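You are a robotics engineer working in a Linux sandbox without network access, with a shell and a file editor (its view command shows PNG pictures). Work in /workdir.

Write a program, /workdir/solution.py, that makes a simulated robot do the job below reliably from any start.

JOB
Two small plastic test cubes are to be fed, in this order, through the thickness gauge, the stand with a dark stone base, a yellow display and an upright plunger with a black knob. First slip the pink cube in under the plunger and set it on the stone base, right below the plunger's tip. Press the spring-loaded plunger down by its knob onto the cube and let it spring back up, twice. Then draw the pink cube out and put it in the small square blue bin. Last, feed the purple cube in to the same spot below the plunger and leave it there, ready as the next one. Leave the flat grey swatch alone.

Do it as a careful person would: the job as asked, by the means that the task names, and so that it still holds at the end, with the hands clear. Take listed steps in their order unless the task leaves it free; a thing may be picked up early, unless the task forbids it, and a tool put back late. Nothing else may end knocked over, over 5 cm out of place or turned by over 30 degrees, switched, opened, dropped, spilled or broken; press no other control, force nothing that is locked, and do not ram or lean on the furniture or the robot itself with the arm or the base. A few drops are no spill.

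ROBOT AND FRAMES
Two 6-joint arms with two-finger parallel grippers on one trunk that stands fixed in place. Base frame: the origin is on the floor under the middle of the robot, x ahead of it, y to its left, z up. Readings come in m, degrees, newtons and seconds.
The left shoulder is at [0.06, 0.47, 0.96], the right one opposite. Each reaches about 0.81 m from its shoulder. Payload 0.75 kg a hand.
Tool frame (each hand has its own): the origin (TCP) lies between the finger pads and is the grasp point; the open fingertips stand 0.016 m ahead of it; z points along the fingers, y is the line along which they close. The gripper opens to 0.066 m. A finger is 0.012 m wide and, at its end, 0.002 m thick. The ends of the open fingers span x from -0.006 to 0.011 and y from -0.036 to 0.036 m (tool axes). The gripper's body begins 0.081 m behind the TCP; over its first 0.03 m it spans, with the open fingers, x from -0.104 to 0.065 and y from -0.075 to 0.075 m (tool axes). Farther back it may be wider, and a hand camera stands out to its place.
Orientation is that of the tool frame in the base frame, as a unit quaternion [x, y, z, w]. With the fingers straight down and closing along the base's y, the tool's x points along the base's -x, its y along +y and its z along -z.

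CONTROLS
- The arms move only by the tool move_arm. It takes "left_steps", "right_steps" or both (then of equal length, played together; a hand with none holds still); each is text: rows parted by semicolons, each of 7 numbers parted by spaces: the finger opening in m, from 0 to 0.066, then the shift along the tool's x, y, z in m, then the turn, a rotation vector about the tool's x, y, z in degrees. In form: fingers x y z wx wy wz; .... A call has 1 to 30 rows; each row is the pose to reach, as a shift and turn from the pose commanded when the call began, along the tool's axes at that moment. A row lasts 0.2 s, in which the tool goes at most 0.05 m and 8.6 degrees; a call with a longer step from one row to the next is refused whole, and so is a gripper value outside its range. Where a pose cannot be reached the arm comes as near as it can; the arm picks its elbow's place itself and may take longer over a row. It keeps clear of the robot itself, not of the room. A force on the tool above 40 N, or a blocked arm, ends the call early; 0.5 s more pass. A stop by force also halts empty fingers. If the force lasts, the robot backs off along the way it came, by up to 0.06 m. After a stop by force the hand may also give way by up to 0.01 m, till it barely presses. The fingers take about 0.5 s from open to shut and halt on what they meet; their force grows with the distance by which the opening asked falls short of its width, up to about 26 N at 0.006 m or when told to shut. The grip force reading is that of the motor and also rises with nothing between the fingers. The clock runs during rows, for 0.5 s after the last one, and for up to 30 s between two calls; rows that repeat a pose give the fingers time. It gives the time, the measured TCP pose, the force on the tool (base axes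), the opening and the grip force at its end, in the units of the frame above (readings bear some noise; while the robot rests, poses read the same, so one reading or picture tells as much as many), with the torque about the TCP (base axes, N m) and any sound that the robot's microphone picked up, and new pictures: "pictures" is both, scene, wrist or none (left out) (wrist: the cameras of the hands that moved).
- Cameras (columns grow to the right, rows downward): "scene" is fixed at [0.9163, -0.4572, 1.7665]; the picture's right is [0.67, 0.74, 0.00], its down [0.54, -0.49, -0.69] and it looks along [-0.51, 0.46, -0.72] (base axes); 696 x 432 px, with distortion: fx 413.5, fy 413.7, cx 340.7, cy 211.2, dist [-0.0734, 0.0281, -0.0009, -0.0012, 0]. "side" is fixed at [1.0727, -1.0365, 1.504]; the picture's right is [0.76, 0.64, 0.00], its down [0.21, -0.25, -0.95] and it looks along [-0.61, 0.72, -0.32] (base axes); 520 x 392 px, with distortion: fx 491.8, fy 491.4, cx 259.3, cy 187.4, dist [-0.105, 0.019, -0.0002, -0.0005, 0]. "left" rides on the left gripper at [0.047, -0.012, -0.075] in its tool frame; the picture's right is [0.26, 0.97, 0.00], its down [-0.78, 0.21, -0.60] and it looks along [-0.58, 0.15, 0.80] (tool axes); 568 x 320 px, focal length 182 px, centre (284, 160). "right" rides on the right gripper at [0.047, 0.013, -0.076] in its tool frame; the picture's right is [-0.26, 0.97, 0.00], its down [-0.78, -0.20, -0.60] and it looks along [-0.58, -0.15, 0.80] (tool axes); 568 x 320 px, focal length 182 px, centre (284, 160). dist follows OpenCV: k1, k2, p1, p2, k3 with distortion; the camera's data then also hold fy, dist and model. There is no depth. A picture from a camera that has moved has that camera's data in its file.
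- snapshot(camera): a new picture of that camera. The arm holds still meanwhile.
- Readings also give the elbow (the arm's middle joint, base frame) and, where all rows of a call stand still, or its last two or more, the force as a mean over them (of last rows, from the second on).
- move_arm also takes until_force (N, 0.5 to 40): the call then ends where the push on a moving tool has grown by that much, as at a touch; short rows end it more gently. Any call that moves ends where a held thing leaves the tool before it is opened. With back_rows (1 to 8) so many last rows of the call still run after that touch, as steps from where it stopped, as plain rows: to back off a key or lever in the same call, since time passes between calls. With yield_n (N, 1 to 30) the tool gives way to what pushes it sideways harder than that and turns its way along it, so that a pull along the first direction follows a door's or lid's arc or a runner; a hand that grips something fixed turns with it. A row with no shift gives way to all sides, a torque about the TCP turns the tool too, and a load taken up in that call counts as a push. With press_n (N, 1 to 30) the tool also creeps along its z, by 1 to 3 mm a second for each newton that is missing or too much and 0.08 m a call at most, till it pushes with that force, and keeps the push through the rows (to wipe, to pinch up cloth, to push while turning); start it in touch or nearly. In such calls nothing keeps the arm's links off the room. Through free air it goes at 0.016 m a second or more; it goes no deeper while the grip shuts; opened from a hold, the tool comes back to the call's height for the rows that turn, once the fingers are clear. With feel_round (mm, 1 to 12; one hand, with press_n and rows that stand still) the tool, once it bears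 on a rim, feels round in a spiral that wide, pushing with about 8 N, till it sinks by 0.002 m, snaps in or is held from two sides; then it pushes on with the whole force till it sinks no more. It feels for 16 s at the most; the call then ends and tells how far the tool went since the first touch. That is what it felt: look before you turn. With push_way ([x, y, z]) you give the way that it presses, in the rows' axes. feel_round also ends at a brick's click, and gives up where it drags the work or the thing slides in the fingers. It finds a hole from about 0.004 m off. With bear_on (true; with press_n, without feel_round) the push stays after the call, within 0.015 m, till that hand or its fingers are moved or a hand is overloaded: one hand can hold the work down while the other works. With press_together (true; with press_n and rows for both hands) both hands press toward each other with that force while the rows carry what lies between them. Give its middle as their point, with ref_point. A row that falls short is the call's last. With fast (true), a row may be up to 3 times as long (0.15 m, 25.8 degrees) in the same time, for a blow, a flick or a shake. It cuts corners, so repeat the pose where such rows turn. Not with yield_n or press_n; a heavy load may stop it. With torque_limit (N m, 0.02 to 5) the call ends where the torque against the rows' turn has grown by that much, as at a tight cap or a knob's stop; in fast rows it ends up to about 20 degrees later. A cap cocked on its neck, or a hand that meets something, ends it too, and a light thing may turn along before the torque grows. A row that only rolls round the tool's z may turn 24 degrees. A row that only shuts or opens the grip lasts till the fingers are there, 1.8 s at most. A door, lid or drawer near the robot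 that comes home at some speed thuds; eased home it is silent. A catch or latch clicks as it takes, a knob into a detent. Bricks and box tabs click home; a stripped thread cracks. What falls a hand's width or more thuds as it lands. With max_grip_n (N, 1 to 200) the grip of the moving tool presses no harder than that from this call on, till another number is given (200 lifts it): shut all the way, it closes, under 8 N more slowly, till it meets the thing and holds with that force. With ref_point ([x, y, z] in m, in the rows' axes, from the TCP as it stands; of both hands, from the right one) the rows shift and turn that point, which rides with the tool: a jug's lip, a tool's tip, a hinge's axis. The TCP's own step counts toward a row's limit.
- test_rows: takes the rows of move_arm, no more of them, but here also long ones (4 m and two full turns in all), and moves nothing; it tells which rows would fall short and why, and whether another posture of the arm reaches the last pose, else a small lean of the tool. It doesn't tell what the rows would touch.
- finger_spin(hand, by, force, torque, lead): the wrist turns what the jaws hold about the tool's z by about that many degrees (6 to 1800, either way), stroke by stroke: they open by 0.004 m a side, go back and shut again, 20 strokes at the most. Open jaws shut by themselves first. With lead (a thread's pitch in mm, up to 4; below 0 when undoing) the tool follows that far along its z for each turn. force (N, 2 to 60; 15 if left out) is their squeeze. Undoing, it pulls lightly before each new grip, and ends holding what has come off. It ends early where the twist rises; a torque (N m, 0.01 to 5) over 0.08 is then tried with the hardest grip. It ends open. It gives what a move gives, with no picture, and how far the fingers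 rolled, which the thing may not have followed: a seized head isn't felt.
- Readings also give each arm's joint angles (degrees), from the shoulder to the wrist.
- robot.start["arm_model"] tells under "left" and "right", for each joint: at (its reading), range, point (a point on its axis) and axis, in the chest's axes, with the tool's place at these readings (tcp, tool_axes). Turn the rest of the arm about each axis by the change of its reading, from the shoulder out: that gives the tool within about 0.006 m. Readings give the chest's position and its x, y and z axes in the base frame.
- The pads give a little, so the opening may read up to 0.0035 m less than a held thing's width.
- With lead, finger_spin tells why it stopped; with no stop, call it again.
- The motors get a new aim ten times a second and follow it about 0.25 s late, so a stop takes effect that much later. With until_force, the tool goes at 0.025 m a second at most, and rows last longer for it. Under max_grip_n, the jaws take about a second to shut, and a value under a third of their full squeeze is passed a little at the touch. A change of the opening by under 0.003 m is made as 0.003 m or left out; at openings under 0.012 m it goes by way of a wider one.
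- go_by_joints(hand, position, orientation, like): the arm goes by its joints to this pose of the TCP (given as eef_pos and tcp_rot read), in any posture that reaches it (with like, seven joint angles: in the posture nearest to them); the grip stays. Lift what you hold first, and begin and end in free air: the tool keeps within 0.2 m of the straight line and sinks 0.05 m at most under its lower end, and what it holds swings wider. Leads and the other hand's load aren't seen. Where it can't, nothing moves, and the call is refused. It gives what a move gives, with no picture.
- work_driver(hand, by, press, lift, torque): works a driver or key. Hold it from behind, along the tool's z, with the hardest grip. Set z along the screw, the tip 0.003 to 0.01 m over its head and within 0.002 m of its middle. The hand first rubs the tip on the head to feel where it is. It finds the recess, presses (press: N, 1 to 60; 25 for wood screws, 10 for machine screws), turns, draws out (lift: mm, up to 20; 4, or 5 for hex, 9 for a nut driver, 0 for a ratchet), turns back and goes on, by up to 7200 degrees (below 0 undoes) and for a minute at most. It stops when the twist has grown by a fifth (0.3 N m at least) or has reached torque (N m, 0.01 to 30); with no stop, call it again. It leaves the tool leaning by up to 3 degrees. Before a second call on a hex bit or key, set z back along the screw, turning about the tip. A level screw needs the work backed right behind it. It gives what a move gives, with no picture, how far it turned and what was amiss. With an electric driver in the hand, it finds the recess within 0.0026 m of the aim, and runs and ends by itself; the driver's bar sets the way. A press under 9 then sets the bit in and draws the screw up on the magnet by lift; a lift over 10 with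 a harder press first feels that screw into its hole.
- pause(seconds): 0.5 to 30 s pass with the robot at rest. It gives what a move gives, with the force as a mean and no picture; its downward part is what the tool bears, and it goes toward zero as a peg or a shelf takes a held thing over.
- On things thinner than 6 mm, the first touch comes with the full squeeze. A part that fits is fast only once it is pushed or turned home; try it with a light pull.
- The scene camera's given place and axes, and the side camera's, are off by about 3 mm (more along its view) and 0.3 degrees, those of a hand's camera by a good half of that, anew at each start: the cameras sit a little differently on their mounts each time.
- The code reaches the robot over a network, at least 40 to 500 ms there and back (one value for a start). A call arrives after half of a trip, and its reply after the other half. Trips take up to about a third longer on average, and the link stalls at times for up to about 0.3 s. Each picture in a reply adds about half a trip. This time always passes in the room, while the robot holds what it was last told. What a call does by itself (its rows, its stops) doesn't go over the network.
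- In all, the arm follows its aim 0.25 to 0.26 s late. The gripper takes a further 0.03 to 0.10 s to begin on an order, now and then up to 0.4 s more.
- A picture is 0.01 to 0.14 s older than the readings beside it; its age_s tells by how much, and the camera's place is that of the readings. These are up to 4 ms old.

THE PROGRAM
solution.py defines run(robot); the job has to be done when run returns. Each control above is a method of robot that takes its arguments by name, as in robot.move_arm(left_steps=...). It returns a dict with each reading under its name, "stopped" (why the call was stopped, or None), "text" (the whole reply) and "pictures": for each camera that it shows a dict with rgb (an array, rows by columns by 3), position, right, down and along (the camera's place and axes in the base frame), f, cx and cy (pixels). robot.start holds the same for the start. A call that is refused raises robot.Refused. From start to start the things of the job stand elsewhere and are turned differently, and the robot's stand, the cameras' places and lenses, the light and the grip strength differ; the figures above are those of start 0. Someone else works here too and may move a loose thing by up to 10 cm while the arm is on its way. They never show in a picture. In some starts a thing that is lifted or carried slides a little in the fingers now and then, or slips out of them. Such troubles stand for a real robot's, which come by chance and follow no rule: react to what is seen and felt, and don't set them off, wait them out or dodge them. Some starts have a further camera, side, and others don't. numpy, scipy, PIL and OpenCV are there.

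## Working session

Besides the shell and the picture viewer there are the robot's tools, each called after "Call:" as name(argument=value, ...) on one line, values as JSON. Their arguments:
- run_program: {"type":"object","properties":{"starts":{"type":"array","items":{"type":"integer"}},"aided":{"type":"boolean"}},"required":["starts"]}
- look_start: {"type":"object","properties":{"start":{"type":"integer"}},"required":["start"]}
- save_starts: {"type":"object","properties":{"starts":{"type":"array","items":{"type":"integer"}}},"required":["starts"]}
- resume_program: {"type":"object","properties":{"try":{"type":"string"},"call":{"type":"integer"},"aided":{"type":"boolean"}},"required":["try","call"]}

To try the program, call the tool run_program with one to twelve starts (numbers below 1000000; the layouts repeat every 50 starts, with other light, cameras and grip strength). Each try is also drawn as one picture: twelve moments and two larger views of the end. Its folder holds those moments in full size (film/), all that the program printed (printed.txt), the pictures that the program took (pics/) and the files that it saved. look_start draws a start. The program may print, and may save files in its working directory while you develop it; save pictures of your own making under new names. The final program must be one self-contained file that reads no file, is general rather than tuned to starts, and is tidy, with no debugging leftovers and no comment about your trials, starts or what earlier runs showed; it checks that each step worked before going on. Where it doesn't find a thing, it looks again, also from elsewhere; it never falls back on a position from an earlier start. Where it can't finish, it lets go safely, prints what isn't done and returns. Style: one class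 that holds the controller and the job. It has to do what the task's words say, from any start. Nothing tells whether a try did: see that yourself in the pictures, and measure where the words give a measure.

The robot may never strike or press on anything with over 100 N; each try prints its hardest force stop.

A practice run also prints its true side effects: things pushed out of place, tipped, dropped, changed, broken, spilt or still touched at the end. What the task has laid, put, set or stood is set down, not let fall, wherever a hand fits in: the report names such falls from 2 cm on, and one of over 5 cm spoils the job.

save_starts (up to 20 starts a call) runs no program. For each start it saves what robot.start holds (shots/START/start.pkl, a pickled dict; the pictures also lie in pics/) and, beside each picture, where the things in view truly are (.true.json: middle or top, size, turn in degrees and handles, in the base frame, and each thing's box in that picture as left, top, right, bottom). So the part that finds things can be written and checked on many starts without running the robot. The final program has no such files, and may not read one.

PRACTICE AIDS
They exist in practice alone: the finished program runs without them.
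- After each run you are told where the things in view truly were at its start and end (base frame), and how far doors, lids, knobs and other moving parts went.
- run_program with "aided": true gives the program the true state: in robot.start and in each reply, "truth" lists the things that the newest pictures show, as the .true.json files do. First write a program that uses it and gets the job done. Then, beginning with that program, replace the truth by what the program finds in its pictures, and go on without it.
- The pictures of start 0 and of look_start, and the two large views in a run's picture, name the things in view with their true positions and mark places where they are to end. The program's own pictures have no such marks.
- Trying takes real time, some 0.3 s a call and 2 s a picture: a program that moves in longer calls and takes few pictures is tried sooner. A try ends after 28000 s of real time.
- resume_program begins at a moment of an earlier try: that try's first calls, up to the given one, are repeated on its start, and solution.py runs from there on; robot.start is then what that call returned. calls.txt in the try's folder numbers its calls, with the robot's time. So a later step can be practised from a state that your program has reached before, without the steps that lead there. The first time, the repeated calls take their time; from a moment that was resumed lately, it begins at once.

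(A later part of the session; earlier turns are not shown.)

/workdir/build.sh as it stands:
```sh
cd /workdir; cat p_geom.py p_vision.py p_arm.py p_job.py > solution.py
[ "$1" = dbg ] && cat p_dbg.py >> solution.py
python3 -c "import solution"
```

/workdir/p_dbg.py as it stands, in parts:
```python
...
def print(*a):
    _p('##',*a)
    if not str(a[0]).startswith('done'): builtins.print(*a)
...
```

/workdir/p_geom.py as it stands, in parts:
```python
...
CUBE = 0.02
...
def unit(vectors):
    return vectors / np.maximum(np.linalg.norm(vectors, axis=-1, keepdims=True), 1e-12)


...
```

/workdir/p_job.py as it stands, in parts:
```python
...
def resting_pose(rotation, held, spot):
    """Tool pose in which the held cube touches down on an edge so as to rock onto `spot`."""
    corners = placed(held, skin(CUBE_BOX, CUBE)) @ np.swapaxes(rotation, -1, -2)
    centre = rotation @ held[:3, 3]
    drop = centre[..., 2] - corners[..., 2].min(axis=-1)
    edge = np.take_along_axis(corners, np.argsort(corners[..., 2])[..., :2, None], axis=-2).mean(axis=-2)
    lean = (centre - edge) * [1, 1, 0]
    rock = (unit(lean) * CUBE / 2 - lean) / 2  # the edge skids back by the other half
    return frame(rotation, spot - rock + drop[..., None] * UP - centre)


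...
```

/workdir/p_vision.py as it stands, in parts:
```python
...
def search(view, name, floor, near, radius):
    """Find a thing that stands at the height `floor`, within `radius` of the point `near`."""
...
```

```bash
cd /workdir && cat p_vision.py; cat p_dbg.py; cat sm.py
```

```text
# ------------------------------------------------------------------ vision

# Colours, as polygons in the plane (log of red over green, log of blue over green).
COLOURS = {
    "pink": ((0.15, 0.03), (0.22, 0.17), (0.4, 0.27), (0.95, 0.27), (0.95, -0.2), (0.55, -0.16)),
    "purple": ((0.02, 0.13), (0.02, 1.3), (1.2, 1.3), (1.2, 0.3), (0.33, 0.3), (0.12, 0.16)),
    "bin": ((-0.33, 0.17), (-0.05, 0.48), (-0.26, 2.0), (-2.9, 2.0), (-2.9, 0.45)),
    "gauge": ((0.14, -0.457), (-0.05, -0.6), (-0.1, -2.9), (0.324, -2.9), (0.27, -1.3)),
}
# Mixes of red, green and blue that fall off when going outward across an edge.
ANY_EDGE = (0.0, 0.0, 0.0)
YELLOW = (0.21, 0.49, -0.7)
BLUE = (-0.7, 0.0, 0.7)
LIGHT = (0.33, 0.33, 0.33)
DARK = (-0.45, -0.45, -0.1)
CUBE_CUES = {"pink": (0.75, -1.3, 0.55), "purple": (0.35, -1.25, 0.9)}
CREASE_WEIGHT = 0.3
EDGE_SWELL = 0.5


def colour_masks(rgb):
    """For each thing, the pixels that have its colour."""
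    logs = np.log(cv2.GaussianBlur(rgb, (0, 0), 0.7) + 2)
    x, y = np.moveaxis(np.rint(100 * (logs[..., ::2] - logs[..., 1:2] + 3)).clip(0, 499).astype(int), 2, 0)
    masks = {}
    for name, polygon in COLOURS.items():
        table = cv2.fillPoly(np.zeros((500, 500), np.uint8), [np.int32(100 * np.add(polygon, 3))], 1)
        masks[name] = table[y, x] * (logs.max(axis=2) > np.log(24))
    return masks


def make_view(picture, slack=(0.004, 0.3 * DEG)):
    """A picture with its camera, whose place and direction are in doubt by `slack`.

    `blind` marks the pixels that the hand covers; `solids` are the things that may hide others.
    """
    axes = np.stack([picture["right"], picture["down"], picture["along"]], axis=1)
    rgb = np.asarray(picture["rgb"], np.float32)
    lens = np.array([[picture["f"], 0, picture["cx"] - 0.5],
                     [0, picture.get("fy", picture["f"]), picture["cy"] - 0.5], [0, 0, 1]])
    return SimpleNamespace(
        pose=frame(Rotation.from_matrix(axes).as_matrix(), picture["position"]), lens=lens,
        dist=np.array(picture.get("dist", np.zeros(5)), float), slack=slack, rgb=rgb,
        masks=colour_masks(rgb), blind=np.zeros(rgb.shape[:2], np.uint8), solids={})


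def project(view, points):
    """Pixels of base-frame points; those behind the camera land far outside."""
    seen = local(view.pose, np.asarray(points))
    x, y = np.clip(seen[..., :2] / np.maximum(seen[..., 2:], 1e-3), -30, 30).T
    k1, k2, p1, p2, k3 = view.dist
    r2 = np.minimum(x * x + y * y, 2.0)
    radial = 1 + r2 * (k1 + r2 * (k2 + r2 * k3))
    bent = np.stack([x * radial + 2 * p1 * x * y + p2 * (r2 + 2 * x * x),
                     y * radial + 2 * p2 * x * y + p1 * (r2 + 2 * y * y)], axis=-1)
    return bent * view.lens.diagonal()[:2] + view.lens[:2, 2]


def ray(view, pixel):
    """Base-frame way through a pixel, scaled to a depth of 1."""
    flat = cv2.undistortPoints(np.array([[pixel]], float), view.lens, view.dist)[0, 0]
    return view.pose[:3, :3] @ np.r_[flat, 1.0]


def blind_out(view, corners, grow=0.002):
    """Mark the pixels covered by a convex body as blind."""
    grown = (corners[:, None] + grow * np.vstack([np.eye(3), -np.eye(3)])).reshape(-1, 3)
    cv2.fillConvexPoly(view.blind, cv2.convexHull(project(view, grown).astype(np.int32)), 1)


def in_sight(view, pixels):
    rows, columns = view.blind.shape
    ok = ((pixels > 2) & (pixels < [columns - 3, rows - 3])).all(axis=-1)
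    ok[ok] = view.blind[pixels[ok, 1].astype(int), pixels[ok, 0].astype(int)] == 0
    return ok


def blobs(view, name):
    """Middle and area of the patches of a thing's colour, the largest first."""
    mask = cv2.morphologyEx(view.masks[name] & ~view.blind, cv2.MORPH_OPEN, np.ones((3, 3), np.uint8))
    mask = cv2.morphologyEx(mask, cv2.MORPH_CLOSE, np.ones((3, 3), np.uint8))
    found = []
    for contour in cv2.findContours(mask, cv2.RETR_EXTERNAL, cv2.CHAIN_APPROX_NONE)[0]:
        hull = cv2.moments(cv2.convexHull(contour))
        if hull["m00"] >= 8 and cv2.contourArea(contour) > 0.3 * hull["m00"]:
            middle = np.array([hull["m10"], hull["m01"]]) / hull["m00"]
            found.append((middle, hull["m00"] + len(contour) / 2))
    return sorted(found, key=lambda blob: -blob[1])


def box_edges(box, radius, eye, count, cue, creases=True):
    """Visible edges of a rounded box: (points, tangent, outward way, cue, weight)."""
    low, high, edges = np.add(box[0], radius), np.subtract(box[1], radius), []
    for along, side_b, side_c in product(range(3), (-1, 1), (-1, 1)):
        b, c = (along + 1) % 3, (along + 2) % 3
        tangent, face_b, face_c = np.eye(3)[along], side_b * np.eye(3)[b], side_c * np.eye(3)[c]
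        points = np.tile(np.where(face_b + face_c > 0, high, low), (count, 1))
        points[:, along] += (high - low)[along] * (np.arange(count) + 0.5) / count
        look = (eye - points[0]) * (1 - tangent)
        sees_b, sees_c = look @ face_b > radius, look @ face_c > radius
        if sees_b != sees_c:
            outward = unit(look @ face_b * face_c - look @ face_c * face_b) * (1 if sees_b else -1)
            edges.append((points + radius * outward, tangent, outward, cue, 1.0))
        elif sees_b and creases:
            edges.append((points + radius * unit(face_b + face_c), tangent, face_b - face_c,
                          ANY_EDGE, CREASE_WEIGHT))
    return edges


def rod_edges(box, eye, count, cue, ends):
    """Visible edges of the upright cylinder that fills a box."""
    (low, high), edges = np.array(box), []
    radius, foot = (high[0] - low[0]) / 2, np.r_[(low + high)[:2] / 2, 0.0]
    look = unit((eye - foot) * [1, 1, 0])
    across = np.array([-look[1], look[0], 0.0])
    heights = np.outer(low[2] + (high[2] - low[2]) * (np.arange(count) + 0.5) / count, UP)
    for side in (-1, 1):
        edges.append((foot + side * radius * across + heights, UP, side * across, cue, 1.0))
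    for end, angle in product(ends, (-0.5, 0.0, 0.5)):
        height = high[2] if end > 0 else low[2]
        spoke = (np.cos(angle) * look + np.sin(angle) * across) * (-1 if (eye[2] - height) * end > 0 else 1)
        edges.append(((foot + radius * spoke + height * UP)[None], np.array([-spoke[1], spoke[0], 0.0]),
                      end * UP, cue, 1.0))
    return edges


def screen_edges():
    """Both edges of the black frame round the gauge's screen."""
    edges = []
    for (inset, cue), side in product(((0.0, DARK), (SCREEN.bezel, LIGHT)), (-1, 1)):
        half, low, high = SCREEN.half - inset, SCREEN.low + inset, SCREEN.high - inset
        level = [(SCREEN.x, y, high if side > 0 else low) for y in np.linspace(-0.8, 0.8, 6) * half]
        upright = [(SCREEN.x, side * half, z) for z in np.linspace(low, high, 5)[1:4]]
        edges += [(np.array(level), np.eye(3)[1], side * UP, cue, 1.0),
                  (np.array(upright), UP, side * np.eye(3)[1], cue, 1.0)]
    return edges


def stacked(edges):
    counts = [len(edge[0]) for edge in edges]
    return [np.vstack([edge[0] for edge in edges])] + [
        np.repeat([edge[k] for edge in edges], counts, axis=0) for k in range(1, 5)]


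def behind(points, eye, box, grow):
    """Which points a box, grown by a margin, hides from the eye."""
    way = points - eye + 1e-12
    near, far = (np.subtract(box[0], grow) - eye) / way, (np.add(box[1], grow) - eye) / way
    enter, leave = np.minimum(near, far).max(1), np.maximum(near, far).min(1)
    return (enter < leave) & (enter < 1) & (leave > 0)


def outline(name, eye):
    """Edge samples of a thing as seen from `eye`, all in the thing's frame."""
    if name == "bin":
        return stacked(box_edges(BIN_BOX, 0.002, eye, 8, BLUE, creases=False))
    if name in CUBE_CUES:
        return stacked(box_edges(CUBE_BOX, 0.0006, eye, 6, CUBE_CUES[name]))
    knob = rod_edges(GAUGE_PARTS["knob"], eye, 3, DARK, (-1, 1))
    if name == "knob":
        return stacked(knob)
    parts = {
        "stone": box_edges(GAUGE_PARTS["stone"], 0.002, eye, 8, DARK),
        "display": box_edges(GAUGE_PARTS["display"], 0.0085, eye, 6, YELLOW, creases=False),
        "bracket": box_edges(GAUGE_PARTS["bracket"], 0.0005, eye, 2, DARK, creases=False),
        "column": rod_edges(GAUGE_PARTS["column"], eye, 10, ANY_EDGE, (1,)),
        "plunger": rod_edges(GAUGE_PARTS["plunger"], eye, 12, ANY_EDGE, ()),
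        "knob": knob,
    }
    if unit(eye - [SCREEN.x, 0.0, SCREEN.low])[0] < -0.35:
        parts["display"] += screen_edges()
    owner = np.concatenate([[part] * len(edge[0]) for part in parts for edge in parts[part]])
    samples = stacked(sum(parts.values(), []))
    hidden = np.any([behind(samples[0], eye, box, 0.001) & (owner != part)
                     for part, box in GAUGE_PARTS.items()], axis=0)
    return [field[~hidden] for field in samples]


def edge_scan(view, name, pose, reach):
    """Edge strength along each visible sample's normal, and how the samples move with the pose."""
    eye = view.pose[:3, 3]
    points, tangents, outward, cues, weights = outline(name, local(pose, eye))
    places = placed(pose, points)
    pixels = project(view, places)
    ok = in_sight(view, pixels)
    for other, place in view.solids.items():
        if other != name:
            for box in SOLIDS[other]:
                ok &= ~behind(local(place, places), local(place, eye), box, -0.002)
    if ok.sum() < 10:
        return None

    def motion(way):
        return (project(view, placed(pose, points + 1e-5 * way)) - pixels) / 1e-5

    along = unit(motion(tangents))
    normals = along[:, ::-1] * [-1, 1]
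    normals *= np.sign((motion(outward) * normals).sum(1))[:, None]
    slopes = np.stack([(motion(axis) * normals).sum(1) for axis in np.eye(3)], axis=1)
    offsets = np.arange(-reach - 0.5, reach + 0.6, 0.5)
    lines = pixels[ok, None] + offsets[:, None] * normals[ok, None]
    colours = sum(cv2.remap(view.rgb, (lines + k * along[ok, None]).astype(np.float32), None,
                            cv2.INTER_CUBIC, borderMode=cv2.BORDER_REPLICATE) for k in (-1, 0, 1)) / 3
    fall = colours[:, :-2] - colours[:, 2:]
    strength = np.where(cues[ok].any(axis=1)[:, None], np.einsum("nsc,nc->ns", fall, cues[ok]).clip(0),
                        np.sqrt((fall ** 2).mean(axis=2)))
    return SimpleNamespace(offsets=offsets[1:-1], strength=strength / (strength + 12),
                           jacobian=np.c_[slopes, np.cross(points, slopes)][ok], weights=weights[ok],
                           share=ok.mean(), inside=(pixels + pixels.mean(axis=0))[ok] / 2)


def colour_fill(view, name, scan):
    """Share of the points half way inside an outline that have the thing's colour."""
    x, y = np.rint(scan.inside[in_sight(view, scan.inside)]).astype(int).T
    return view.masks[name][y, x].mean() if name != "gauge" and name in view.masks and len(x) else 1.0


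def best_shift(scan, cov, draws):
    """Small change of pose that puts most samples on edges, by the cross-entropy method."""
    random, mean, samples = np.random.default_rng(0), np.zeros(6), np.arange(len(scan.weights))
    for blur in np.geomspace(scan.offsets[-1] / 3, 1.0, 9):
        gain = gaussian_filter1d(scan.strength ** 2, blur, axis=1) * scan.weights[:, None]
        gain[:, [0, -1]] = 0
        steps = mean + random.standard_normal((draws, 6)) @ np.linalg.cholesky(cov + 1e-14 * np.eye(6)).T
        index = np.rint(2 * (steps @ scan.jacobian.T + scan.offsets[-1])).astype(int)
        score = gain[samples, index.clip(0, len(scan.offsets) - 1)].sum(axis=1)
        elite = steps[np.argsort(-score)[:max(draws // 16, 20)]]
        mean, cov = elite.mean(axis=0), 1.3 * np.cov(elite.T)
    return mean


def nearest_edges(scan):
    """Offset, to a part of a pixel, and strength of the edge next to each sample."""
    samples, last = np.arange(len(scan.weights)), len(scan.offsets) - 2
    peak = (scan.strength * np.exp(-0.2 * scan.offsets ** 2)).argmax(axis=1).clip(1, last)
    for _ in range(2):
        peak = (peak - 1 + np.argmax([scan.strength[samples, peak + k] for k in (-1, 0, 1)], 0)).clip(1, last)
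    before, top, after = (scan.strength[samples, peak + k] for k in (-1, 0, 1))
    fine = 0.5 * (before - after) / np.minimum(before - 2 * top + after, -1e-6)
    return scan.offsets[peak] + 0.5 * fine.clip(-1, 1), top


def fit(view, name, guess, cov, draws=1000):
    """Fit a thing's edges to a picture, from a guess with covariance `cov` along its own axes.

    Gives the pose, the information that the picture holds on it and the change from the guess
    that the picture alone asks for. `share` tells how much of the outline is in sight, `score`
    how much of that lies on edges and `fill` how well the colour agrees. None if out of sight.
    """
    pose, scan = guess, edge_scan(view, name, guess, 2)
    if scan is None:
        return None
    spread = np.sqrt(np.einsum("ni,ij,nj->n", scan.jacobian, cov, scan.jacobian).mean())
    for scale in (1.0, 0.35, 0.12):
        if scale * spread > 0.5:
            scan = edge_scan(view, name, pose, int(np.clip(2.5 * scale * spread, 3, 36)))
            if scan is None:
                return None
            pose = nudged(pose, best_shift(scan, cov * scale ** 2, draws))
    prior = np.linalg.inv(cov)
    for _ in range(3):
        scan = edge_scan(view, name, pose, 3)
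        if scan is None:
            return None
        offsets, strength = nearest_edges(scan)
        rim = scan.weights > CREASE_WEIGHT  # blur widens or narrows the whole outline a little
        gone, step, swell = step_between(guess, pose), np.zeros(6), 0.0
        for softness in (1.0, 0.6, 0.4, 0.4):
            misses = offsets - scan.jacobian @ step - swell * rim
            weights = scan.weights * (strength / 0.4) ** 2 / (1 + (misses / softness) ** 2)
            pull = weights * rim / (weights @ rim + EDGE_SWELL ** -2)
            weighted = scan.jacobian.T * weights - np.outer(scan.jacobian.T @ (weights * rim), pull)
            information = weighted @ scan.jacobian
            step = np.linalg.solve(information + prior, weighted @ offsets - prior @ gone)
            swell = pull @ (offsets - scan.jacobian @ step)
        pose = nudged(pose, step)
    on_edge = (np.abs(misses) < 0.9) & (strength > 0.22)
    change = np.linalg.solve(information + 1e-3 * np.eye(6), (information + prior) @ step_between(guess, pose))
    return SimpleNamespace(pose=pose, information=information, change=change, share=scan.share,
                           score=np.average(on_edge, weights=scan.weights ** 2), fill=colour_fill(view, name, scan),
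                           merit=np.average(weights / scan.weights, weights=scan.weights))


def convincing(found, share, score):
    return bool(found) and found.share > share and found.score > score and found.fill > 0.55


def search(view, name, floor, near, radius):
    """Find a thing that stands at the height `floor`, within `radius` of the point `near`."""
    size, rise, period = {"gauge": (0.058, 0.14 + STONE_HEIGHT, 360),
                          "bin": (0.09, BIN_HEIGHT / 2, 90)}.get(name, (0.0245, CUBE / 2, 90))
    middle = {"gauge": [-0.02, 0.0, 0.14], "bin": [0.0, 0.0, rise]}.get(name, [0.0, 0.0, 0.0])
    eye, slack, best, tried = view.pose[:3, 3], view.slack, None, 0
    for pixel, area in blobs(view, name):
        way = ray(view, pixel)
        by_size = view.lens[0, 0] * size * np.sqrt(np.linalg.norm(way) / area)
        doubt = np.hypot(slack[0], slack[1] * by_size) + 0.1 * size
        weights = np.array([(way[2] / doubt) ** 2, (0.2 * by_size) ** -2])
        depth = weights @ [(floor + rise - eye[2]) / way[2], by_size] / weights.sum()
        centre = eye + depth * way
        if (not 0.68 < by_size / max(depth, 1e-6) < 1.9 or abs(centre[2] - floor - rise) > 3 * doubt
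                or np.linalg.norm((centre - near)[:2]) > radius or tried == 3):
            continue
        tried += 1
        for yaw in np.arange(0, period, 15) * DEG:
            rotation = turn(2, yaw)
            away = rotation.T @ way / np.sqrt(weights.sum())
            cov = np.diag([(0.12 * size) ** 2] * 3 + [(slack[1] + 0.6 * DEG) ** 2] * 2 + [(8 * DEG) ** 2])
            cov[:3, :3] += np.outer(away, away)
            guess = frame(rotation, centre - rotation @ middle)
            guess, cov = settled_on(guess, cov, floor + rise - middle[2], np.hypot(slack[0], slack[1] * depth))
            found = fit(view, name, guess, cov, draws=320)
            if (convincing(found, 0.4 if name == "gauge" else 0.55, 0.75 if name in CUBE_CUES else 0.55)
                    and (not best or found.merit > best.merit)):
                best = found
    return best


def settled_on(guess, cov, height, doubt):
    """An upright guess and its covariance, given that its origin lies at a known height."""
    gain = cov[:, 2] / (cov[2, 2] + doubt ** 2)
    return nudged(guess, gain * (height - guess[2, 3])), cov - np.outer(gain, cov[2])




# ---- development only
import pickle, traceback, builtins, time as _time
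_LOG=[]; _TEXTS=[]; _TXT=[]
def _f(v,k=1000,n=1): return (np.round(np.array(v)*k,n) if n else np.round(np.array(v)*k).astype(int)).tolist()
def _p(*a): _TXT.append(' '.join(map(str,a)))
def print(*a):
    _p('##',*a)
    if not str(a[0]).startswith('done'): builtins.print(*a)
class Dbg(GaugeJob):
    def t(s): return f"[{s.reading['time']:.0f}]"
    def look(s,camera):
        lost=set(s.lost); t0=_time.process_time()
        v=super().look(camera); seen=s.seen
        o=f"{s.t()} look {camera} ({_time.process_time()-t0:.1f}s) "
        for n in sorted(seen):
            if s.holder(n):
                h=s.arms[camera].held; o+=f"held {_f(h[:3,3])} p{np.degrees(np.arctan2(h[0,0],h[2,0])):.0f} "
            else: o+=f"{n} {_f(s.things[n][:3,3])}/{heading(s.things[n])/DEG:.0f} "
        if s.lost-lost: o+=f"LOST {s.lost-lost} "
        if camera in HANDS: o+=f"err {_f(s.arms[camera].errors[:6],1/DEG)} {_f(s.arms[camera].errors[6:])}"
        _p(o)
        _LOG.append(dict(cam=camera,t=s.reading['time'],rgb=v.rgb.astype('u1'),pose=v.pose.copy(),lens=v.lens,dist=v.dist,blind=v.blind,things=dict(s.things),seen=seen,
            held=(s.arms[camera].cube,s.tool(camera)@s.arms[camera].held) if camera in HANDS and s.arms[camera].held is not None else None,tool=s.tool(camera) if camera in HANDS else None))
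        return v
    def travel(s,hand,goal):
        _p(f"{s.t()} travel {hand} {_f(goal[:3,3],n=0)} az {np.degrees(np.arctan2(goal[1,2],goal[0,2])):.0f} pitch {-np.degrees(np.arcsin(goal[2,2])):.0f} q {_f(inverse(s.arms[hand],goal),1/DEG,0)}")
        super().travel(hand,goal)
    def glide(s,hand,*poses,**k):
        super().glide(hand,*poses,**k)
        _p(f"   glide {_f(poses[-1][:3,3])} miss {_f((s.tool(hand)-poses[-1])[:3,3])} F {s.reading[hand+'_wrist_force']} w {s.reading[hand+'_gripper_width']}")
    def push(s,hand,pose):
        super().push(hand,pose)
        _p(f"   push at {_f(s.tool(hand)[:3,3])} miss {_f((s.tool(hand)-pose)[:3,3])} F {s.reading[hand+'_wrist_force']}")
    def send(s,hand,*a,**k):
        try: super().send(hand,*a,**k)
        finally:
            arm=s.arms[hand]; _p('      q',_f(inverse(arm,s.read_pose(hand)),1/DEG),'lag',_f(arm.aim-inverse(arm,s.read_pose(hand)),1/DEG),'rise',''.join('-+'[int(r)] for r in arm.rising),'J',s.reading[hand+'_joint angles'])
            _TEXTS.append(s.reading['text'])
            if s.reading.get('stopped') or 'sound' in s.reading.get('text',''): _p('   TEXT',s.reading['text'][:400].replace('\n',' | '))
    def off_spot(s,name):
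        m=super().off_spot(name); _p(f"## off_spot {name} {m*1000:.1f}",_f(local(s.things['gauge'],s.things[name][:3,3]))); return m
    def bin_way(s,hands,held):
        t0=_time.process_time(); w=super().bin_way(hands,held); _p(f"   bin_way {hands} {w and (w.hand,_f(w.lift),round(w.cost,1))} {_time.process_time()-t0:.1f}s"); return w
    def set_aside(s,hand):
        if s.arms[hand].cube: _p('## set aside',hand)
        super().set_aside(hand)
def run(robot):
    try: Dbg(robot).run()
    except Exception: print(traceback.format_exc())
    finally: open('texts.txt','w').write('\n=====\n'.join(_TEXTS)); pickle.dump(_LOG,open('log.pkl','wb')); open('dbg.txt','w').write('\n'.join(_TXT)+'\n')
import sys,re,glob,numpy as np
for d in sorted(glob.glob(f'runs/{sys.argv[1]}_start*'),key=lambda s:int(s.split('start')[1])):
    L=open(d+'/dbg.txt').read().split('\n'); o=[]; last={}; F=0; t='0'; held=None; lift=None
    for l in L:
        m=re.match(r'\[(\d+)\]',l)
        if m: t=m.group(1)
        m=re.search(r' F \[(.*?)\]',l)
        if m: F=max(F,np.linalg.norm(eval(m.group(1))))
        if ' look ' in l:
            h=re.search(r'held \[(.*?)\] p(-?\d+)',l)
            if h:
                v=np.array(eval(h.group(1))); 
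                if held is not None and (np.linalg.norm(v-held[0])>2.5 or abs(int(h.group(2))-held[1])>6): o.append(f'slide{(v-held[0]).round().tolist()}/{int(h.group(2))-held[1]}@{t}')
                held=(v,int(h.group(2))); last['H']=1
            for n,p in re.findall(r'(pink|purple|bin|gauge) \[(.*?)\]',l):
                p=np.array(eval(p))
                if n in last and np.linalg.norm(p-last[n])>15 and not (n!='bin' and n!='gauge' and last.get('H')): o.append(f'MOVED-{n}{(p-last[n]).round().astype(int).tolist()}@{t}')
                last[n]=p
            if not h and 'scene' not in l and 'side' not in l and last.get('H') and held is not None and 'w 0.01' not in prev: last.pop('H'); held=None
            if 'LOST' in l: o.append('LOST'+re.search(r"LOST \{(.*?)\}",l).group(1)+'@'+t)
        if ' w 0.' in l: prev=l
        if l.startswith('## off_spot'): o.append(l.split()[2][:2]+l.split()[3])
        elif l.startswith('## done'): o.append('|')
        elif l.startswith('##'): o.append('<'+l[3:].split(': ',1)[-1][:45]+'@'+t+'>')
        elif 'TEXT' in l: o.append('TEXT@'+t)
        elif 'bin_way' in l: lift=re.search(r"\('(\w)\w+', ([\d.]+)",l)
    print(d.split('/')[1],f'F{F:.0f}',lift and lift.groups(),' '.join(o))
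```

```bash
cd /workdir && for s in 116 117; do echo ==== $s; grep -n "done: put the pink" runs/024_start$s/dbg.txt; awk '/done: put the pink/{f=1} f' runs/024_start$s/dbg.txt | grep -v '^      q' | cut -c1-200 | sed -n 1,52p; done
```

```text
==== 116
264:## done: put the pink cube in the bin
## done: put the pink cube in the bin
[275] look scene (0.1s) purple [427.9, -48.4, 870.0]/48 
[277] travel right [392, -89, 934] az 48 pitch 57 q [49, 14, 103, -1, 30, 1]
[282] look right (0.1s) bin [619.6, -192.3, 859.5]/50 gauge [520.7, -2.8, 890.0]/1 purple [428.5, -48.6, 870.1]/48 err [0.8, 0.7, -0.6, -2.0, -1.6, -2.4] [-3.2, 3.0, 0.8]
   glide [414.5, -64.3, 900.8] miss [0.4, 1.5, 3.4] F [-11.1, -11.3, 0.3] w 0.0418
   glide [414.5, -64.3, 900.8] miss [-0.3, -1.7, -1.8] F [2.0, 2.5, 4.5] w 0.0418
[286] look right (0.1s) gauge [520.6, -2.9, 889.9]/1 purple [428.7, -48.7, 870.1]/48 err [0.8, 0.7, -0.6, -2.0, -1.5, -2.4] [-3.2, 3.0, 0.7]
   glide [428.0, -49.5, 880.8] miss [-0.3, 0.3, -0.9] F [-10.0, -12.6, 2.1] w 0.0418
   glide [428.3, -48.6, 910.3] miss [-1.5, -1.3, -3.3] F [-0.4, -0.6, -9.3] w 0.0189
[292] look right (0.2s) gauge [520.6, -2.9, 889.9]/1 held [5.5, 2.0, 8.2] p-57 err [0.8, 0.7, -0.6, -2.0, -1.5, -2.4] [-3.3, 3.1, 0.7]
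[292] travel right [412, -5, 932] az 1 pitch 24 q [70, 38, 81, -77, 61, 111]
[299] look right (0.4s) gauge [520.6, -2.8, 889.9]/1 held [5.5, 2.0, 8.4] p-57 err [0.8, 0.7, -0.5, -1.8, -1.7, -2.4] [-3.3, 2.8, 0.5]
   glide [471.7, -4.8, 925.4] miss [-0.9, 1.1, -3.9] F [-9.8, -16.5, 3.5] w 0.0189
[302] look right (0.3s) bin [620.1, -193.1, 859.6]/50 gauge [520.5, -2.8, 889.9]/1 held [5.4, 1.7, 8.4] p-57 err [0.8, 0.7, -0.5, -1.9, -1.7, -2.4] [-3.2, 2.8, 0.5]
   glide [511.6, -4.1, 920.3] miss [-0.3, -0.1, -2.6] F [-12.0, -18.0, 2.7] w 0.0189
   glide [511.6, -4.1, 920.3] miss [0.7, -1.3, 0.2] F [5.6, 7.8, -4.4] w 0.0189
[306] look right (0.2s) bin [620.3, -192.8, 859.6]/52 gauge [520.2, -3.0, 889.9]/0 held [5.1, 1.7, 8.8] p-57 err [0.8, 0.7, -0.5, -1.9, -1.8, -2.3] [-3.1, 3.0, 0.5]
   glide [510.8, -4.3, 917.2] miss [0.3, 0.7, 1.4] F [0.5, 0.9, 4.5] w 0.0189
   glide [510.8, -4.3, 917.2] miss [-0.1, 1.4, 0.0] F [10.2, 18.1, -4.4] w 0.0189
   glide [510.8, -4.3, 917.2] miss [-0.4, -0.7, -1.7] F [6.7, 9.4, -5.4] w 0.0189
   glide [510.8, -4.3, 917.2] miss [0.2, -0.9, -0.6] F [0.4, 1.1, -6.5] w 0.0189
   glide [510.8, -4.3, 913.2] miss [0.0, -0.1, 2.1] F [1.2, 3.9, 5.1] w 0.0189
   push at [510.9, -4.2, 913.3] miss [0.2, 0.1, 0.9] F [-3.4, -1.3, 6.2]
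   push at [511.1, -4.3, 913.2] miss [0.4, 0.1, 3.0] F [-5.9, -7.5, 6.9]
   glide [411.7, -5.3, 932.4] miss [1.2, 0.7, 1.1] F [7.4, 18.1, -6.5] w 0.042
[321] travel right [461, -67, 970] az 40 pitch 50 q [47, 20, 90, -8, 31, 12]
[327] look right (0.2s) bin [621.0, -193.4, 859.3]/50 gauge [520.2, -2.9, 889.8]/0 purple [524.4, -2.1, 900.2]/0 err [0.8, 0.7, -0.5, -2.0, -1.7, -2.3] [-3.4, 3.2, 0.4]
[327] travel right [400, -37, 993] az 10 pitch 50 q [63, 23, 80, -38, 56, 68]
[331] look right (0.1s) bin [621.0, -193.7, 859.2]/50 gauge [520.1, -3.1, 889.7]/0 purple [524.8, -2.1, 900.3]/0 err [0.9, 0.7, -0.5, -1.9, -1.5, -2.4] [-2.8, 2.7, 0.6]
[331] travel right [515, -131, 994] az 80 pitch 50 q [26, 26, 74, 37, 59, -68]
[338] look right (0.1s) bin [619.7, -194.3, 859.1]/50 gauge [519.6, -3.7, 889.4]/0 purple [524.2, -2.9, 900.3]/0 err [0.9, 0.6, -0.4, -1.8, -1.8, -2.3] [-2.8, 1.8, 0.8]
## off_spot purple 5.0 [4.9, 0.8, 10.8]
## set the purple cube under the plunger: the purple cube isn't right below the tip
[338] look scene (0.2s) bin [618.9, -194.5, 859.1]/49 
[338] travel right [451, -110, 993] az 50 pitch 50 q [40, 12, 97, 12, 33, -17]
[343] look right (0.2s) bin [620.7, -194.3, 858.5]/50 gauge [519.5, -3.8, 889.3]/0 purple [524.2, -2.9, 900.3]/0 err [0.9, 0.6, -0.3, -2.0, -1.8, -2.3] [-2.9, 1.8, 0.8]
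[343] travel right [400, -38, 993] az 10 pitch 50 q [63, 22, 81, -38, 56, 68]
[348] look right (0.2s) bin [620.9, -194.3, 858.4]/50 gauge [519.6, -3.8, 889.2]/1 purple [524.3, -2.8, 900.3]/-0 err [0.9, 0.6, -0.3, -1.8, -1.7, -2.4] [-2.7, 1.4, 0.9]
[348] travel right [515, -132, 993] az 80 pitch 50 q [26, 26, 74, 37, 59, -68]
[355] look right (0.2s) gauge [519.4, -3.9, 889.1]/1 purple [524.1, -3.0, 900.2]/0 err [0.9, 0.5, -0.2, -1.8, -1.8, -2.3] [-2.8, 1.2, 1.0]
## off_spot purple 5.0 [4.9, 0.8, 11.0]
[358] travel right [525, -84, 923] az 90 pitch 22 q [23, 42, 77, 80, 60, -112]
[362] look right (0.1s) gauge [519.4, -4.1, 888.9]/0 purple [524.1, -2.8, 899.9]/-0 err [1.0, 0.4, -0.1, -1.8, -1.9, -2.1] [-2.5, 0.9, 1.6]
   glide [524.4, -36.8, 914.1] miss [-0.9, -0.1, -1.5] F [-16.2, -10.0, 3.7] w 0.042
[364] look right (0.1s) gauge [519.3, -4.2, 888.9]/0 purple [524.0, -2.7, 899.8]/-1 err [1.0, 0.4, -0.1, -1.9, -1.9, -2.0] [-2.5, 0.9, 1.6]
   glide [524.1, -9.6, 908.0] miss [-0.6, -0.4, -0.8] F [-18.3, -11.1, 4.7] w 0.042
   glide [524.6, -84.0, 923.4] miss [0.3, 0.5, -6.1] F [16.5, 7.4, -7.0] w 0.0191
[372] look right (0.2s) gauge [519.3, -4.1, 888.9]/0 held [3.6, -0.6, 9.1] p-20 err [1.0, 0.4, -0.1, -1.9, -2.0, -2.0] [-2.6, 0.9, 1.7]
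[372] travel right [520, -111, 927] az 90 pitch 24 q [21, 39, 81, 77, 61, -112]
[375] look right (0.2s) gauge [519.3, -4.1, 888.9]/0 held [3.8, -0.6, 8.6] p-20 err [1.0, 0.4, -0.1, -1.9, -2.0, -2.0] [-2.6, 0.9, 1.6]
   glide [519.2, -50.1, 919.8] miss [0.5, 1.2, 1.5] F [-16.5, -9.4, 3.2] w 0.0189
[378] look right (0.2s) gauge [519.2, -4.1, 888.9]/0 held [3.6, -0.6, 8.8] p-20 err [1.0, 0.4, -0.1, -2.0, -1.9, -1.9] [-2.6, 0.8, 1.6]
==== 117
227:## done: put the pink cube in the bin
## done: put the pink cube in the bin
[260] look scene (0.1s) bin [642.9, -16.2, 862.1]/5 purple [443.6, -33.8, 870.2]/55 
[263] travel right [412, -78, 934] az 55 pitch 57 q [46, 18, 97, 8, 33, -14]
[268] look right (0.1s) gauge [463.8, 66.6, 891.0]/45 purple [443.1, -33.5, 870.4]/54 err [-0.0, -0.2, -0.3, 2.0, 0.9, 0.4] [-0.3, -0.3, 1.0]
   glide [431.0, -50.6, 901.1] miss [0.1, 0.4, 1.5] F [-9.8, -10.8, 1.2] w 0.0422
[272] look right (0.1s) gauge [463.8, 66.5, 891.0]/45 purple [442.8, -33.8, 870.5]/53 err [-0.0, -0.2, -0.3, 2.0, 0.9, 0.4] [-0.3, -0.3, 1.0]
   glide [442.2, -34.6, 881.2] miss [0.1, -0.0, 0.5] F [-11.3, -14.0, 1.6] w 0.0422
   glide [442.0, -33.7, 911.9] miss [-2.3, -2.4, -8.3] F [-1.9, -1.3, -8.9] w 0.019
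[278] look right (0.2s) gauge [463.8, 66.6, 891.0]/45 held [6.0, -0.1, 9.4] p-58 err [-0.0, -0.2, -0.3, 1.9, 0.8, 0.4] [-0.4, -0.3, 1.1]
[278] travel right [374, 3, 934] az 35 pitch 22 q [66, 24, 108, -118, 32, 135]
[286] look right (0.2s) bin [643.6, -16.2, 862.1]/5 gauge [463.8, 66.6, 891.0]/45 held [6.0, -0.2, 9.5] p-58 err [-0.0, -0.3, -0.3, 1.9, 0.8, 0.4] [-0.6, -0.4, 1.0]
   glide [422.6, 37.6, 927.1] miss [-0.5, 1.2, 1.2] F [-8.4, -14.0, 4.0] w 0.019
[289] look right (0.3s) bin [643.9, -16.5, 861.9]/5 gauge [463.8, 66.6, 891.0]/45 held [5.5, -0.3, 9.8] p-58 err [-0.0, -0.3, -0.3, 2.0, 0.8, 0.5] [-0.7, -0.3, 1.2]
   glide [454.8, 60.5, 921.8] miss [-0.4, -0.7, -0.3] F [-11.0, -15.1, 4.3] w 0.019
[292] look right (0.2s) bin [644.1, -16.3, 862.0]/5 gauge [463.8, 66.5, 891.0]/45 held [5.3, -0.2, 10.2] p-58 err [-0.0, -0.2, -0.3, 1.9, 0.9, 0.4] [-0.5, -0.3, 1.1]
   glide [454.4, 60.0, 918.8] miss [0.2, 1.1, 0.3] F [-10.6, -14.9, 3.3] w 0.019
   glide [454.4, 60.0, 918.8] miss [-0.7, -1.0, -3.6] F [9.9, 16.5, -7.1] w 0.019
   glide [454.4, 60.0, 918.8] miss [0.6, 1.5, 1.7] F [-0.1, 2.5, -6.7] w 0.019
   glide [454.4, 60.0, 918.8] miss [0.5, 0.5, 0.7] F [9.0, 17.1, -8.2] w 0.019
   glide [454.4, 60.0, 914.8] miss [-0.7, -0.5, -0.9] F [2.5, 0.7, 4.4] w 0.019
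   push at [453.9, 59.7, 913.9] miss [-0.5, -0.3, 3.0] F [-2.5, -7.1, 5.6]
   glide [373.7, 2.8, 934.1] miss [0.2, 1.0, 4.0] F [8.1, 13.9, -6.6] w 0.0422
[308] travel right [429, -15, 972] az 60 pitch 50 q [48, 23, 84, 13, 34, -20]
[315] look right (0.2s) bin [644.7, -16.3, 861.8]/6 gauge [463.7, 66.4, 891.1]/45 purple [466.2, 68.8, 901.5]/35 err [-0.0, -0.2, -0.4, 1.9, 0.9, 0.4] [-0.4, -0.3, 0.7]
[315] travel right [350, 13, 996] az 20 pitch 50 q [69, 24, 78, -36, 55, 64]
[321] look right (0.2s) bin [644.9, -16.7, 861.9]/6 gauge [463.7, 66.4, 891.1]/45 purple [466.7, 68.9, 901.7]/34 err [0.0, -0.2, -0.4, 1.9, 0.9, 0.3] [-0.1, -0.5, 0.8]
[321] travel right [479, -59, 996] az 90 pitch 50 q [34, 32, 65, 37, 63, -67]
[328] look right (0.2s) bin [645.2, -15.6, 861.7]/6 gauge [463.9, 66.7, 891.1]/45 purple [467.2, 69.4, 901.8]/34 err [-0.0, -0.2, -0.4, 1.9, 0.9, 0.3] [0.1, -0.3, 0.8]
## off_spot purple 4.6 [4.6, -0.4, 10.6]
## set the purple cube under the plunger: the purple cube isn't right below the tip
[328] look scene (0.1s) bin [644.9, -15.9, 861.7]/5 purple [467.1, 69.1, 901.8]/34 
[328] travel right [395, -37, 996] az 50 pitch 50 q [53, 14, 93, -4, 33, 5]
[335] look right (0.2s) bin [645.0, -15.9, 861.7]/5 gauge [463.9, 66.6, 891.1]/45 purple [467.1, 69.3, 902.0]/35 err [-0.0, -0.2, -0.4, 1.9, 0.9, 0.3] [0.1, -0.3, 0.8]
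[335] travel right [351, 14, 996] az 20 pitch 50 q [69, 24, 77, -36, 55, 64]
[340] look right (0.2s) bin [645.1, -16.4, 861.8]/5 gauge [463.9, 66.6, 891.1]/45 purple [467.1, 69.2, 902.1]/34 err [-0.0, -0.2, -0.4, 1.9, 0.9, 0.3] [0.1, -0.3, 0.8]
[340] travel right [480, -59, 996] az 90 pitch 50 q [34, 32, 65, 37, 64, -67]
[348] look right (0.2s) bin [645.1, -15.6, 861.6]/6 gauge [463.9, 66.6, 891.1]/45 purple [467.2, 69.3, 902.1]/34 err [-0.1, -0.2, -0.4, 2.0, 0.8, 0.3] [0.1, -0.3, 0.7]
## off_spot purple 4.6 [4.6, -0.5, 10.9]
[350] travel right [400, 23, 925] az 34 pitch 19 q [65, 30, 101, -122, 34, 138]
[360] look right (0.1s) bin [645.4, -15.6, 861.8]/6 gauge [463.9, 66.6, 891.1]/45 purple [467.2, 69.2, 902.1]/34 err [-0.0, -0.2, -0.4, 2.0, 0.8, 0.2] [0.1, -0.3, 0.6]
   glide [438.9, 49.8, 915.9] miss [2.6, -0.7, -0.2] F [-6.8, -11.4, 4.4] w 0.0422
[363] look right (0.2s) bin [646.1, -16.2, 862.0]/6 gauge [463.8, 66.6, 891.1]/45 purple [467.0, 69.2, 902.1]/34 err [-0.0, -0.2, -0.4, 1.9, 0.9, 0.2] [0.3, -0.3, 0.6]
   glide [461.0, 65.0, 910.0] miss [-0.4, -0.3, -0.4] F [-10.2, -15.9, 3.9] w 0.0422
   glide [400.1, 23.4, 924.9] miss [0.6, 0.3, -0.6] F [8.5, 14.6, -6.7] w 0.019
[371] look right (0.2s) bin [646.4, -16.3, 862.1]/6 gauge [463.8, 66.5, 891.1]/45 held [5.8, -0.6, 10.1] p-20 err [-0.0, -0.2, -0.4, 2.0, 0.9, 0.3] [0.2, -0.3, 0.5]
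[371] travel right [376, 5, 930] az 35 pitch 20 q [66, 26, 108, -123, 35, 140]
[374] look right (0.2s) bin [646.7, -15.7, 862.1]/7 gauge [463.8, 66.5, 891.1]/45 held [5.7, -0.7, 10.5] p-20 err [-0.0, -0.2, -0.4, 2.0, 0.9, 0.3] [0.2, -0.3, 0.5]
   glide [424.3, 39.3, 923.0] miss [-0.7, -0.3, 1.3] F [-8.8, -14.3, 3.3] w 0.019
[378] look right (0.3s) bin [647.3, -16.7, 862.0]/5 gauge [463.8, 66.4, 891.1]/45 held [5.2, -0.8, 10.6] p-21 err [-0.1, -0.2, -0.4, 2.1, 0.8, 0.4] [0.1, -0.2, 0.6]
   glide [456.5, 62.3, 917.9] miss [-0.5, 0.9, -0.6] F [-11.0, -15.5, 4.6] w 0.019
[381] look right (0.2s) bin [646.7, -17.0, 862.1]/6 gauge [463.6, 66.3, 891.1]/45 held [5.0, -0.7, 11.2] p-21 err [-0.1, -0.2, -0.4, 2.0, 0.9, 0.3] [0.2, -0.2, 0.8]
   glide [456.0, 61.7, 914.8] miss [-0.8, 1.0, 0.7] F [4.4, 4.2, 3.5] w 0.019
```

```bash
cd /workdir && cat > rock.py <<'EOF'
import sys,re,glob,numpy as np
for run in sys.argv[1:]:
  for d in sorted(glob.glob(f'runs/{run}_start*'),key=lambda s:int(s.split('start')[1])):
    try: L=open(d+'/dbg.txt').read().split('\n')
    except: continue
    p=None; tr=None; gy=0; pend=None
    for l in L:
        m=re.search(r'gauge \[.*?\]/(-?\d+)',l)
        if m: gy=int(m.group(1))
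        m=re.search(r'travel \w+ \[.*?\] az (-?\d+) pitch (\d+)',l)
        if m: tr=(int(m.group(1)),int(m.group(2)))
        m=re.search(r'held \[(.*?)\] p(-?\d+)',l)
        if m: pend=(int(m.group(2)),tr,gy)
        if l.startswith('## done: put the pink'): pend=None
        if l.startswith('## off_spot') and pend:
            v=np.array(eval(l[l.index('['):])); a=np.radians(pend[1][0]-pend[2])
            tilt=-pend[0]-pend[1][1]
            full=10-14.14*np.sin(np.radians(45-abs(tilt)))
            print(d[5:],l.split()[2][:2],'tilt',tilt,'half %.1f'%(full/2),'along %.1f across %.1f'%(v[0]*np.cos(a)+v[1]*np.sin(a),-v[0]*np.sin(a)+v[1]*np.cos(a))); pend=None
EOF
ls runs | sed 's/_start.*//' | uniq -c | tail -20; python3 rock.py 024 016 015 014 | sort -k4 -n
```

```text
      2 005
      1 006
      6 007
      4 008
      4 009
      6 010
     10 011
      8 012
      9 013
     10 014
      8 015
     10 016
      1 017
      1 018
      1 019
      1 020
      1 021
      1 022
      1 023
      8 024
024_start116 pu tilt -4 half 0.4 along 0.7 across -1.3
015_start60 pi tilt -1 half 0.1 along -51.7 across -88.3
015_start57 pi tilt 0 half 0.0 along -19.6 across 133.3
024_start113 pi tilt 0 half 0.0 along -0.1 across -0.1
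015_start73 pi tilt 1 half 0.1 along -19.1 across -84.3
024_start117 pu tilt 1 half 0.1 along 1.0 across 1.2
015_start63 pi tilt 7 half 0.6 along -1.1 across 0.6
014_start49 pi tilt 9 half 0.8 along -1.0 across 1.6
014_start41 pu tilt 11 half 1.0 along 0.7 across -1.8
016_start107 pi tilt 11 half 1.0 along 1.7 across 0.1
024_start111 pu tilt 11 half 1.0 along 2.0 across 0.8
015_start73 pu tilt 12 half 1.1 along -0.3 across 1.1
024_start111 pi tilt 12 half 1.1 along 0.0 across 0.7
024_start116 pi tilt 12 half 1.1 along 0.1 across -0.7
014_start45 pi tilt 13 half 1.3 along 1.3 across 1.7
015_start70 pu tilt 13 half 1.3 along 0.7 across 1.4
024_start110 pu tilt 13 half 1.3 along 1.2 across -0.1
024_start114 pu tilt 13 half 1.3 along 1.4 across 0.5
014_start41 pi tilt 14 half 1.4 along 0.6 across 0.3
014_start42 pi tilt 14 half 1.4 along 0.4 across 0.1
014_start43 pu tilt 14 half 1.4 along 0.1 across 1.4
014_start47 pu tilt 14 half 1.4 along -1.2 across -2.0
014_start48 pu tilt 14 half 1.4 along -0.1 across 1.3
015_start57 pi tilt 14 half 1.4 along 0.2 across 0.4
024_start114 pi tilt 14 half 1.4 along 2.3 across 0.5
024_start115 pu tilt 14 half 1.4 along 1.7 across 0.4
024_start117 pi tilt 14 half 1.4 along 1.2 across 1.5
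014_start46 pu tilt 15 half 1.5 along -0.2 across 0.4
014_start49 pu tilt 15 half 1.5 along 1.7 across 1.6
015_start60 pi tilt 15 half 1.5 along -1.1 across -1.7
016_start104 pu tilt 15 half 1.5 along -0.5 across -0.0
016_start106 pu tilt 15 half 1.5 along 0.0 across 0.6
016_start109 pi tilt 15 half 1.5 along 0.2 across 0.5
016_start109 pu tilt 15 half 1.5 along -0.7 across 1.3
024_start113 pu tilt 15 half 1.5 along -0.1 across 2.0
014_start45 pu tilt 16 half 1.6 along 1.8 across 1.4
016_start103 pu tilt 16 half 1.6 along -0.3 across -0.1
016_start108 pu tilt 16 half 1.6 along -0.5 across 1.2
024_start110 pi tilt 16 half 1.6 along -0.0 across -0.5
014_start44 pi tilt 17 half 1.7 along 0.1 across 0.9
014_start47 pi tilt 17 half 1.7 along -1.4 across -0.3
015_start69 pu tilt 17 half 1.7 along 1.0 across 0.8
016_start100 pi tilt 17 half 1.7 along -0.5 across -1.0
016_start100 pu tilt 17 half 1.7 along 0.2 across -0.1
016_start101 pu tilt 17 half 1.7 along -0.7 across 1.4
016_start103 pi tilt 17 half 1.7 along 0.7 across -0.2
016_start104 pi tilt 17 half 1.7 along -0.3 across 0.5
016_start106 pi tilt 17 half 1.7 along 0.1 across -0.2
024_start112 pi tilt 17 half 1.7 along 1.7 across -0.4
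014_start43 pi tilt 18 half 1.8 along 0.5 across 0.5
015_start60 pu tilt 18 half 1.8 along -0.4 across 0.2
015_start70 pi tilt 18 half 1.8 along 0.9 across -0.4
016_start105 pi tilt 18 half 1.8 along -1.6 across 0.8
024_start115 pi tilt 18 half 1.8 along 0.2 across 1.0
015_start51 pi tilt 19 half 1.9 along 0.5 across 0.6
016_start102 pi tilt 19 half 1.9 along -0.4 across 1.9
016_start105 pu tilt 19 half 1.9 along -0.6 across 0.7
014_start32 pu tilt 20 half 2.0 along 0.1 across 2.4
014_start46 pi tilt 20 half 2.0 along 0.0 across -0.3
015_start69 pi tilt 20 half 2.0 along 0.8 across -0.9
015_start73 pi tilt 20 half 2.0 along 1.0 across 1.8
016_start101 pi tilt 20 half 2.0 along -0.2 across -0.3
014_start44 pu tilt 21 half 2.1 along 0.0 across -1.7
015_start66 pi tilt 21 half 2.1 along -0.5 across 0.2
024_start112 pu tilt 22 half 2.2 along 0.1 across -1.0
014_start32 pi tilt 29 half 3.1 along 0.1 across 0.0
016_start108 pi tilt 29 half 3.1 along 2.4 across 0.0
014_start42 pu tilt 33 half 3.5 along 2.0 across 1.3
015_start57 pu tilt 33 half 3.5 along 0.8 across -0.7
016_start107 pu tilt 33 half 3.5 along 3.2 across 0.1
024_start116 pu tilt 33 half 3.5 along 4.9 across 0.7
014_start48 pi tilt 35 half 3.8 along 3.8 across 0.8
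024_start117 pu tilt 36 half 3.9 along 4.6 across 0.4
```

```bash
cd /workdir && python3 - <<'EOF'
s=open('p_job.py').read()
a="    rock = (unit(lean) * CUBE / 2 - lean) / 2  # the edge skids back by the other half\n"
b="    rock = 0.9 * (unit(lean) * CUBE / 2 - lean)  # the edge skids back by the rest\n"
assert a in s
open('p_job.py','w').write(s.replace(a,b))
EOF
sh build.sh dbg
```

```text
(no output)
```

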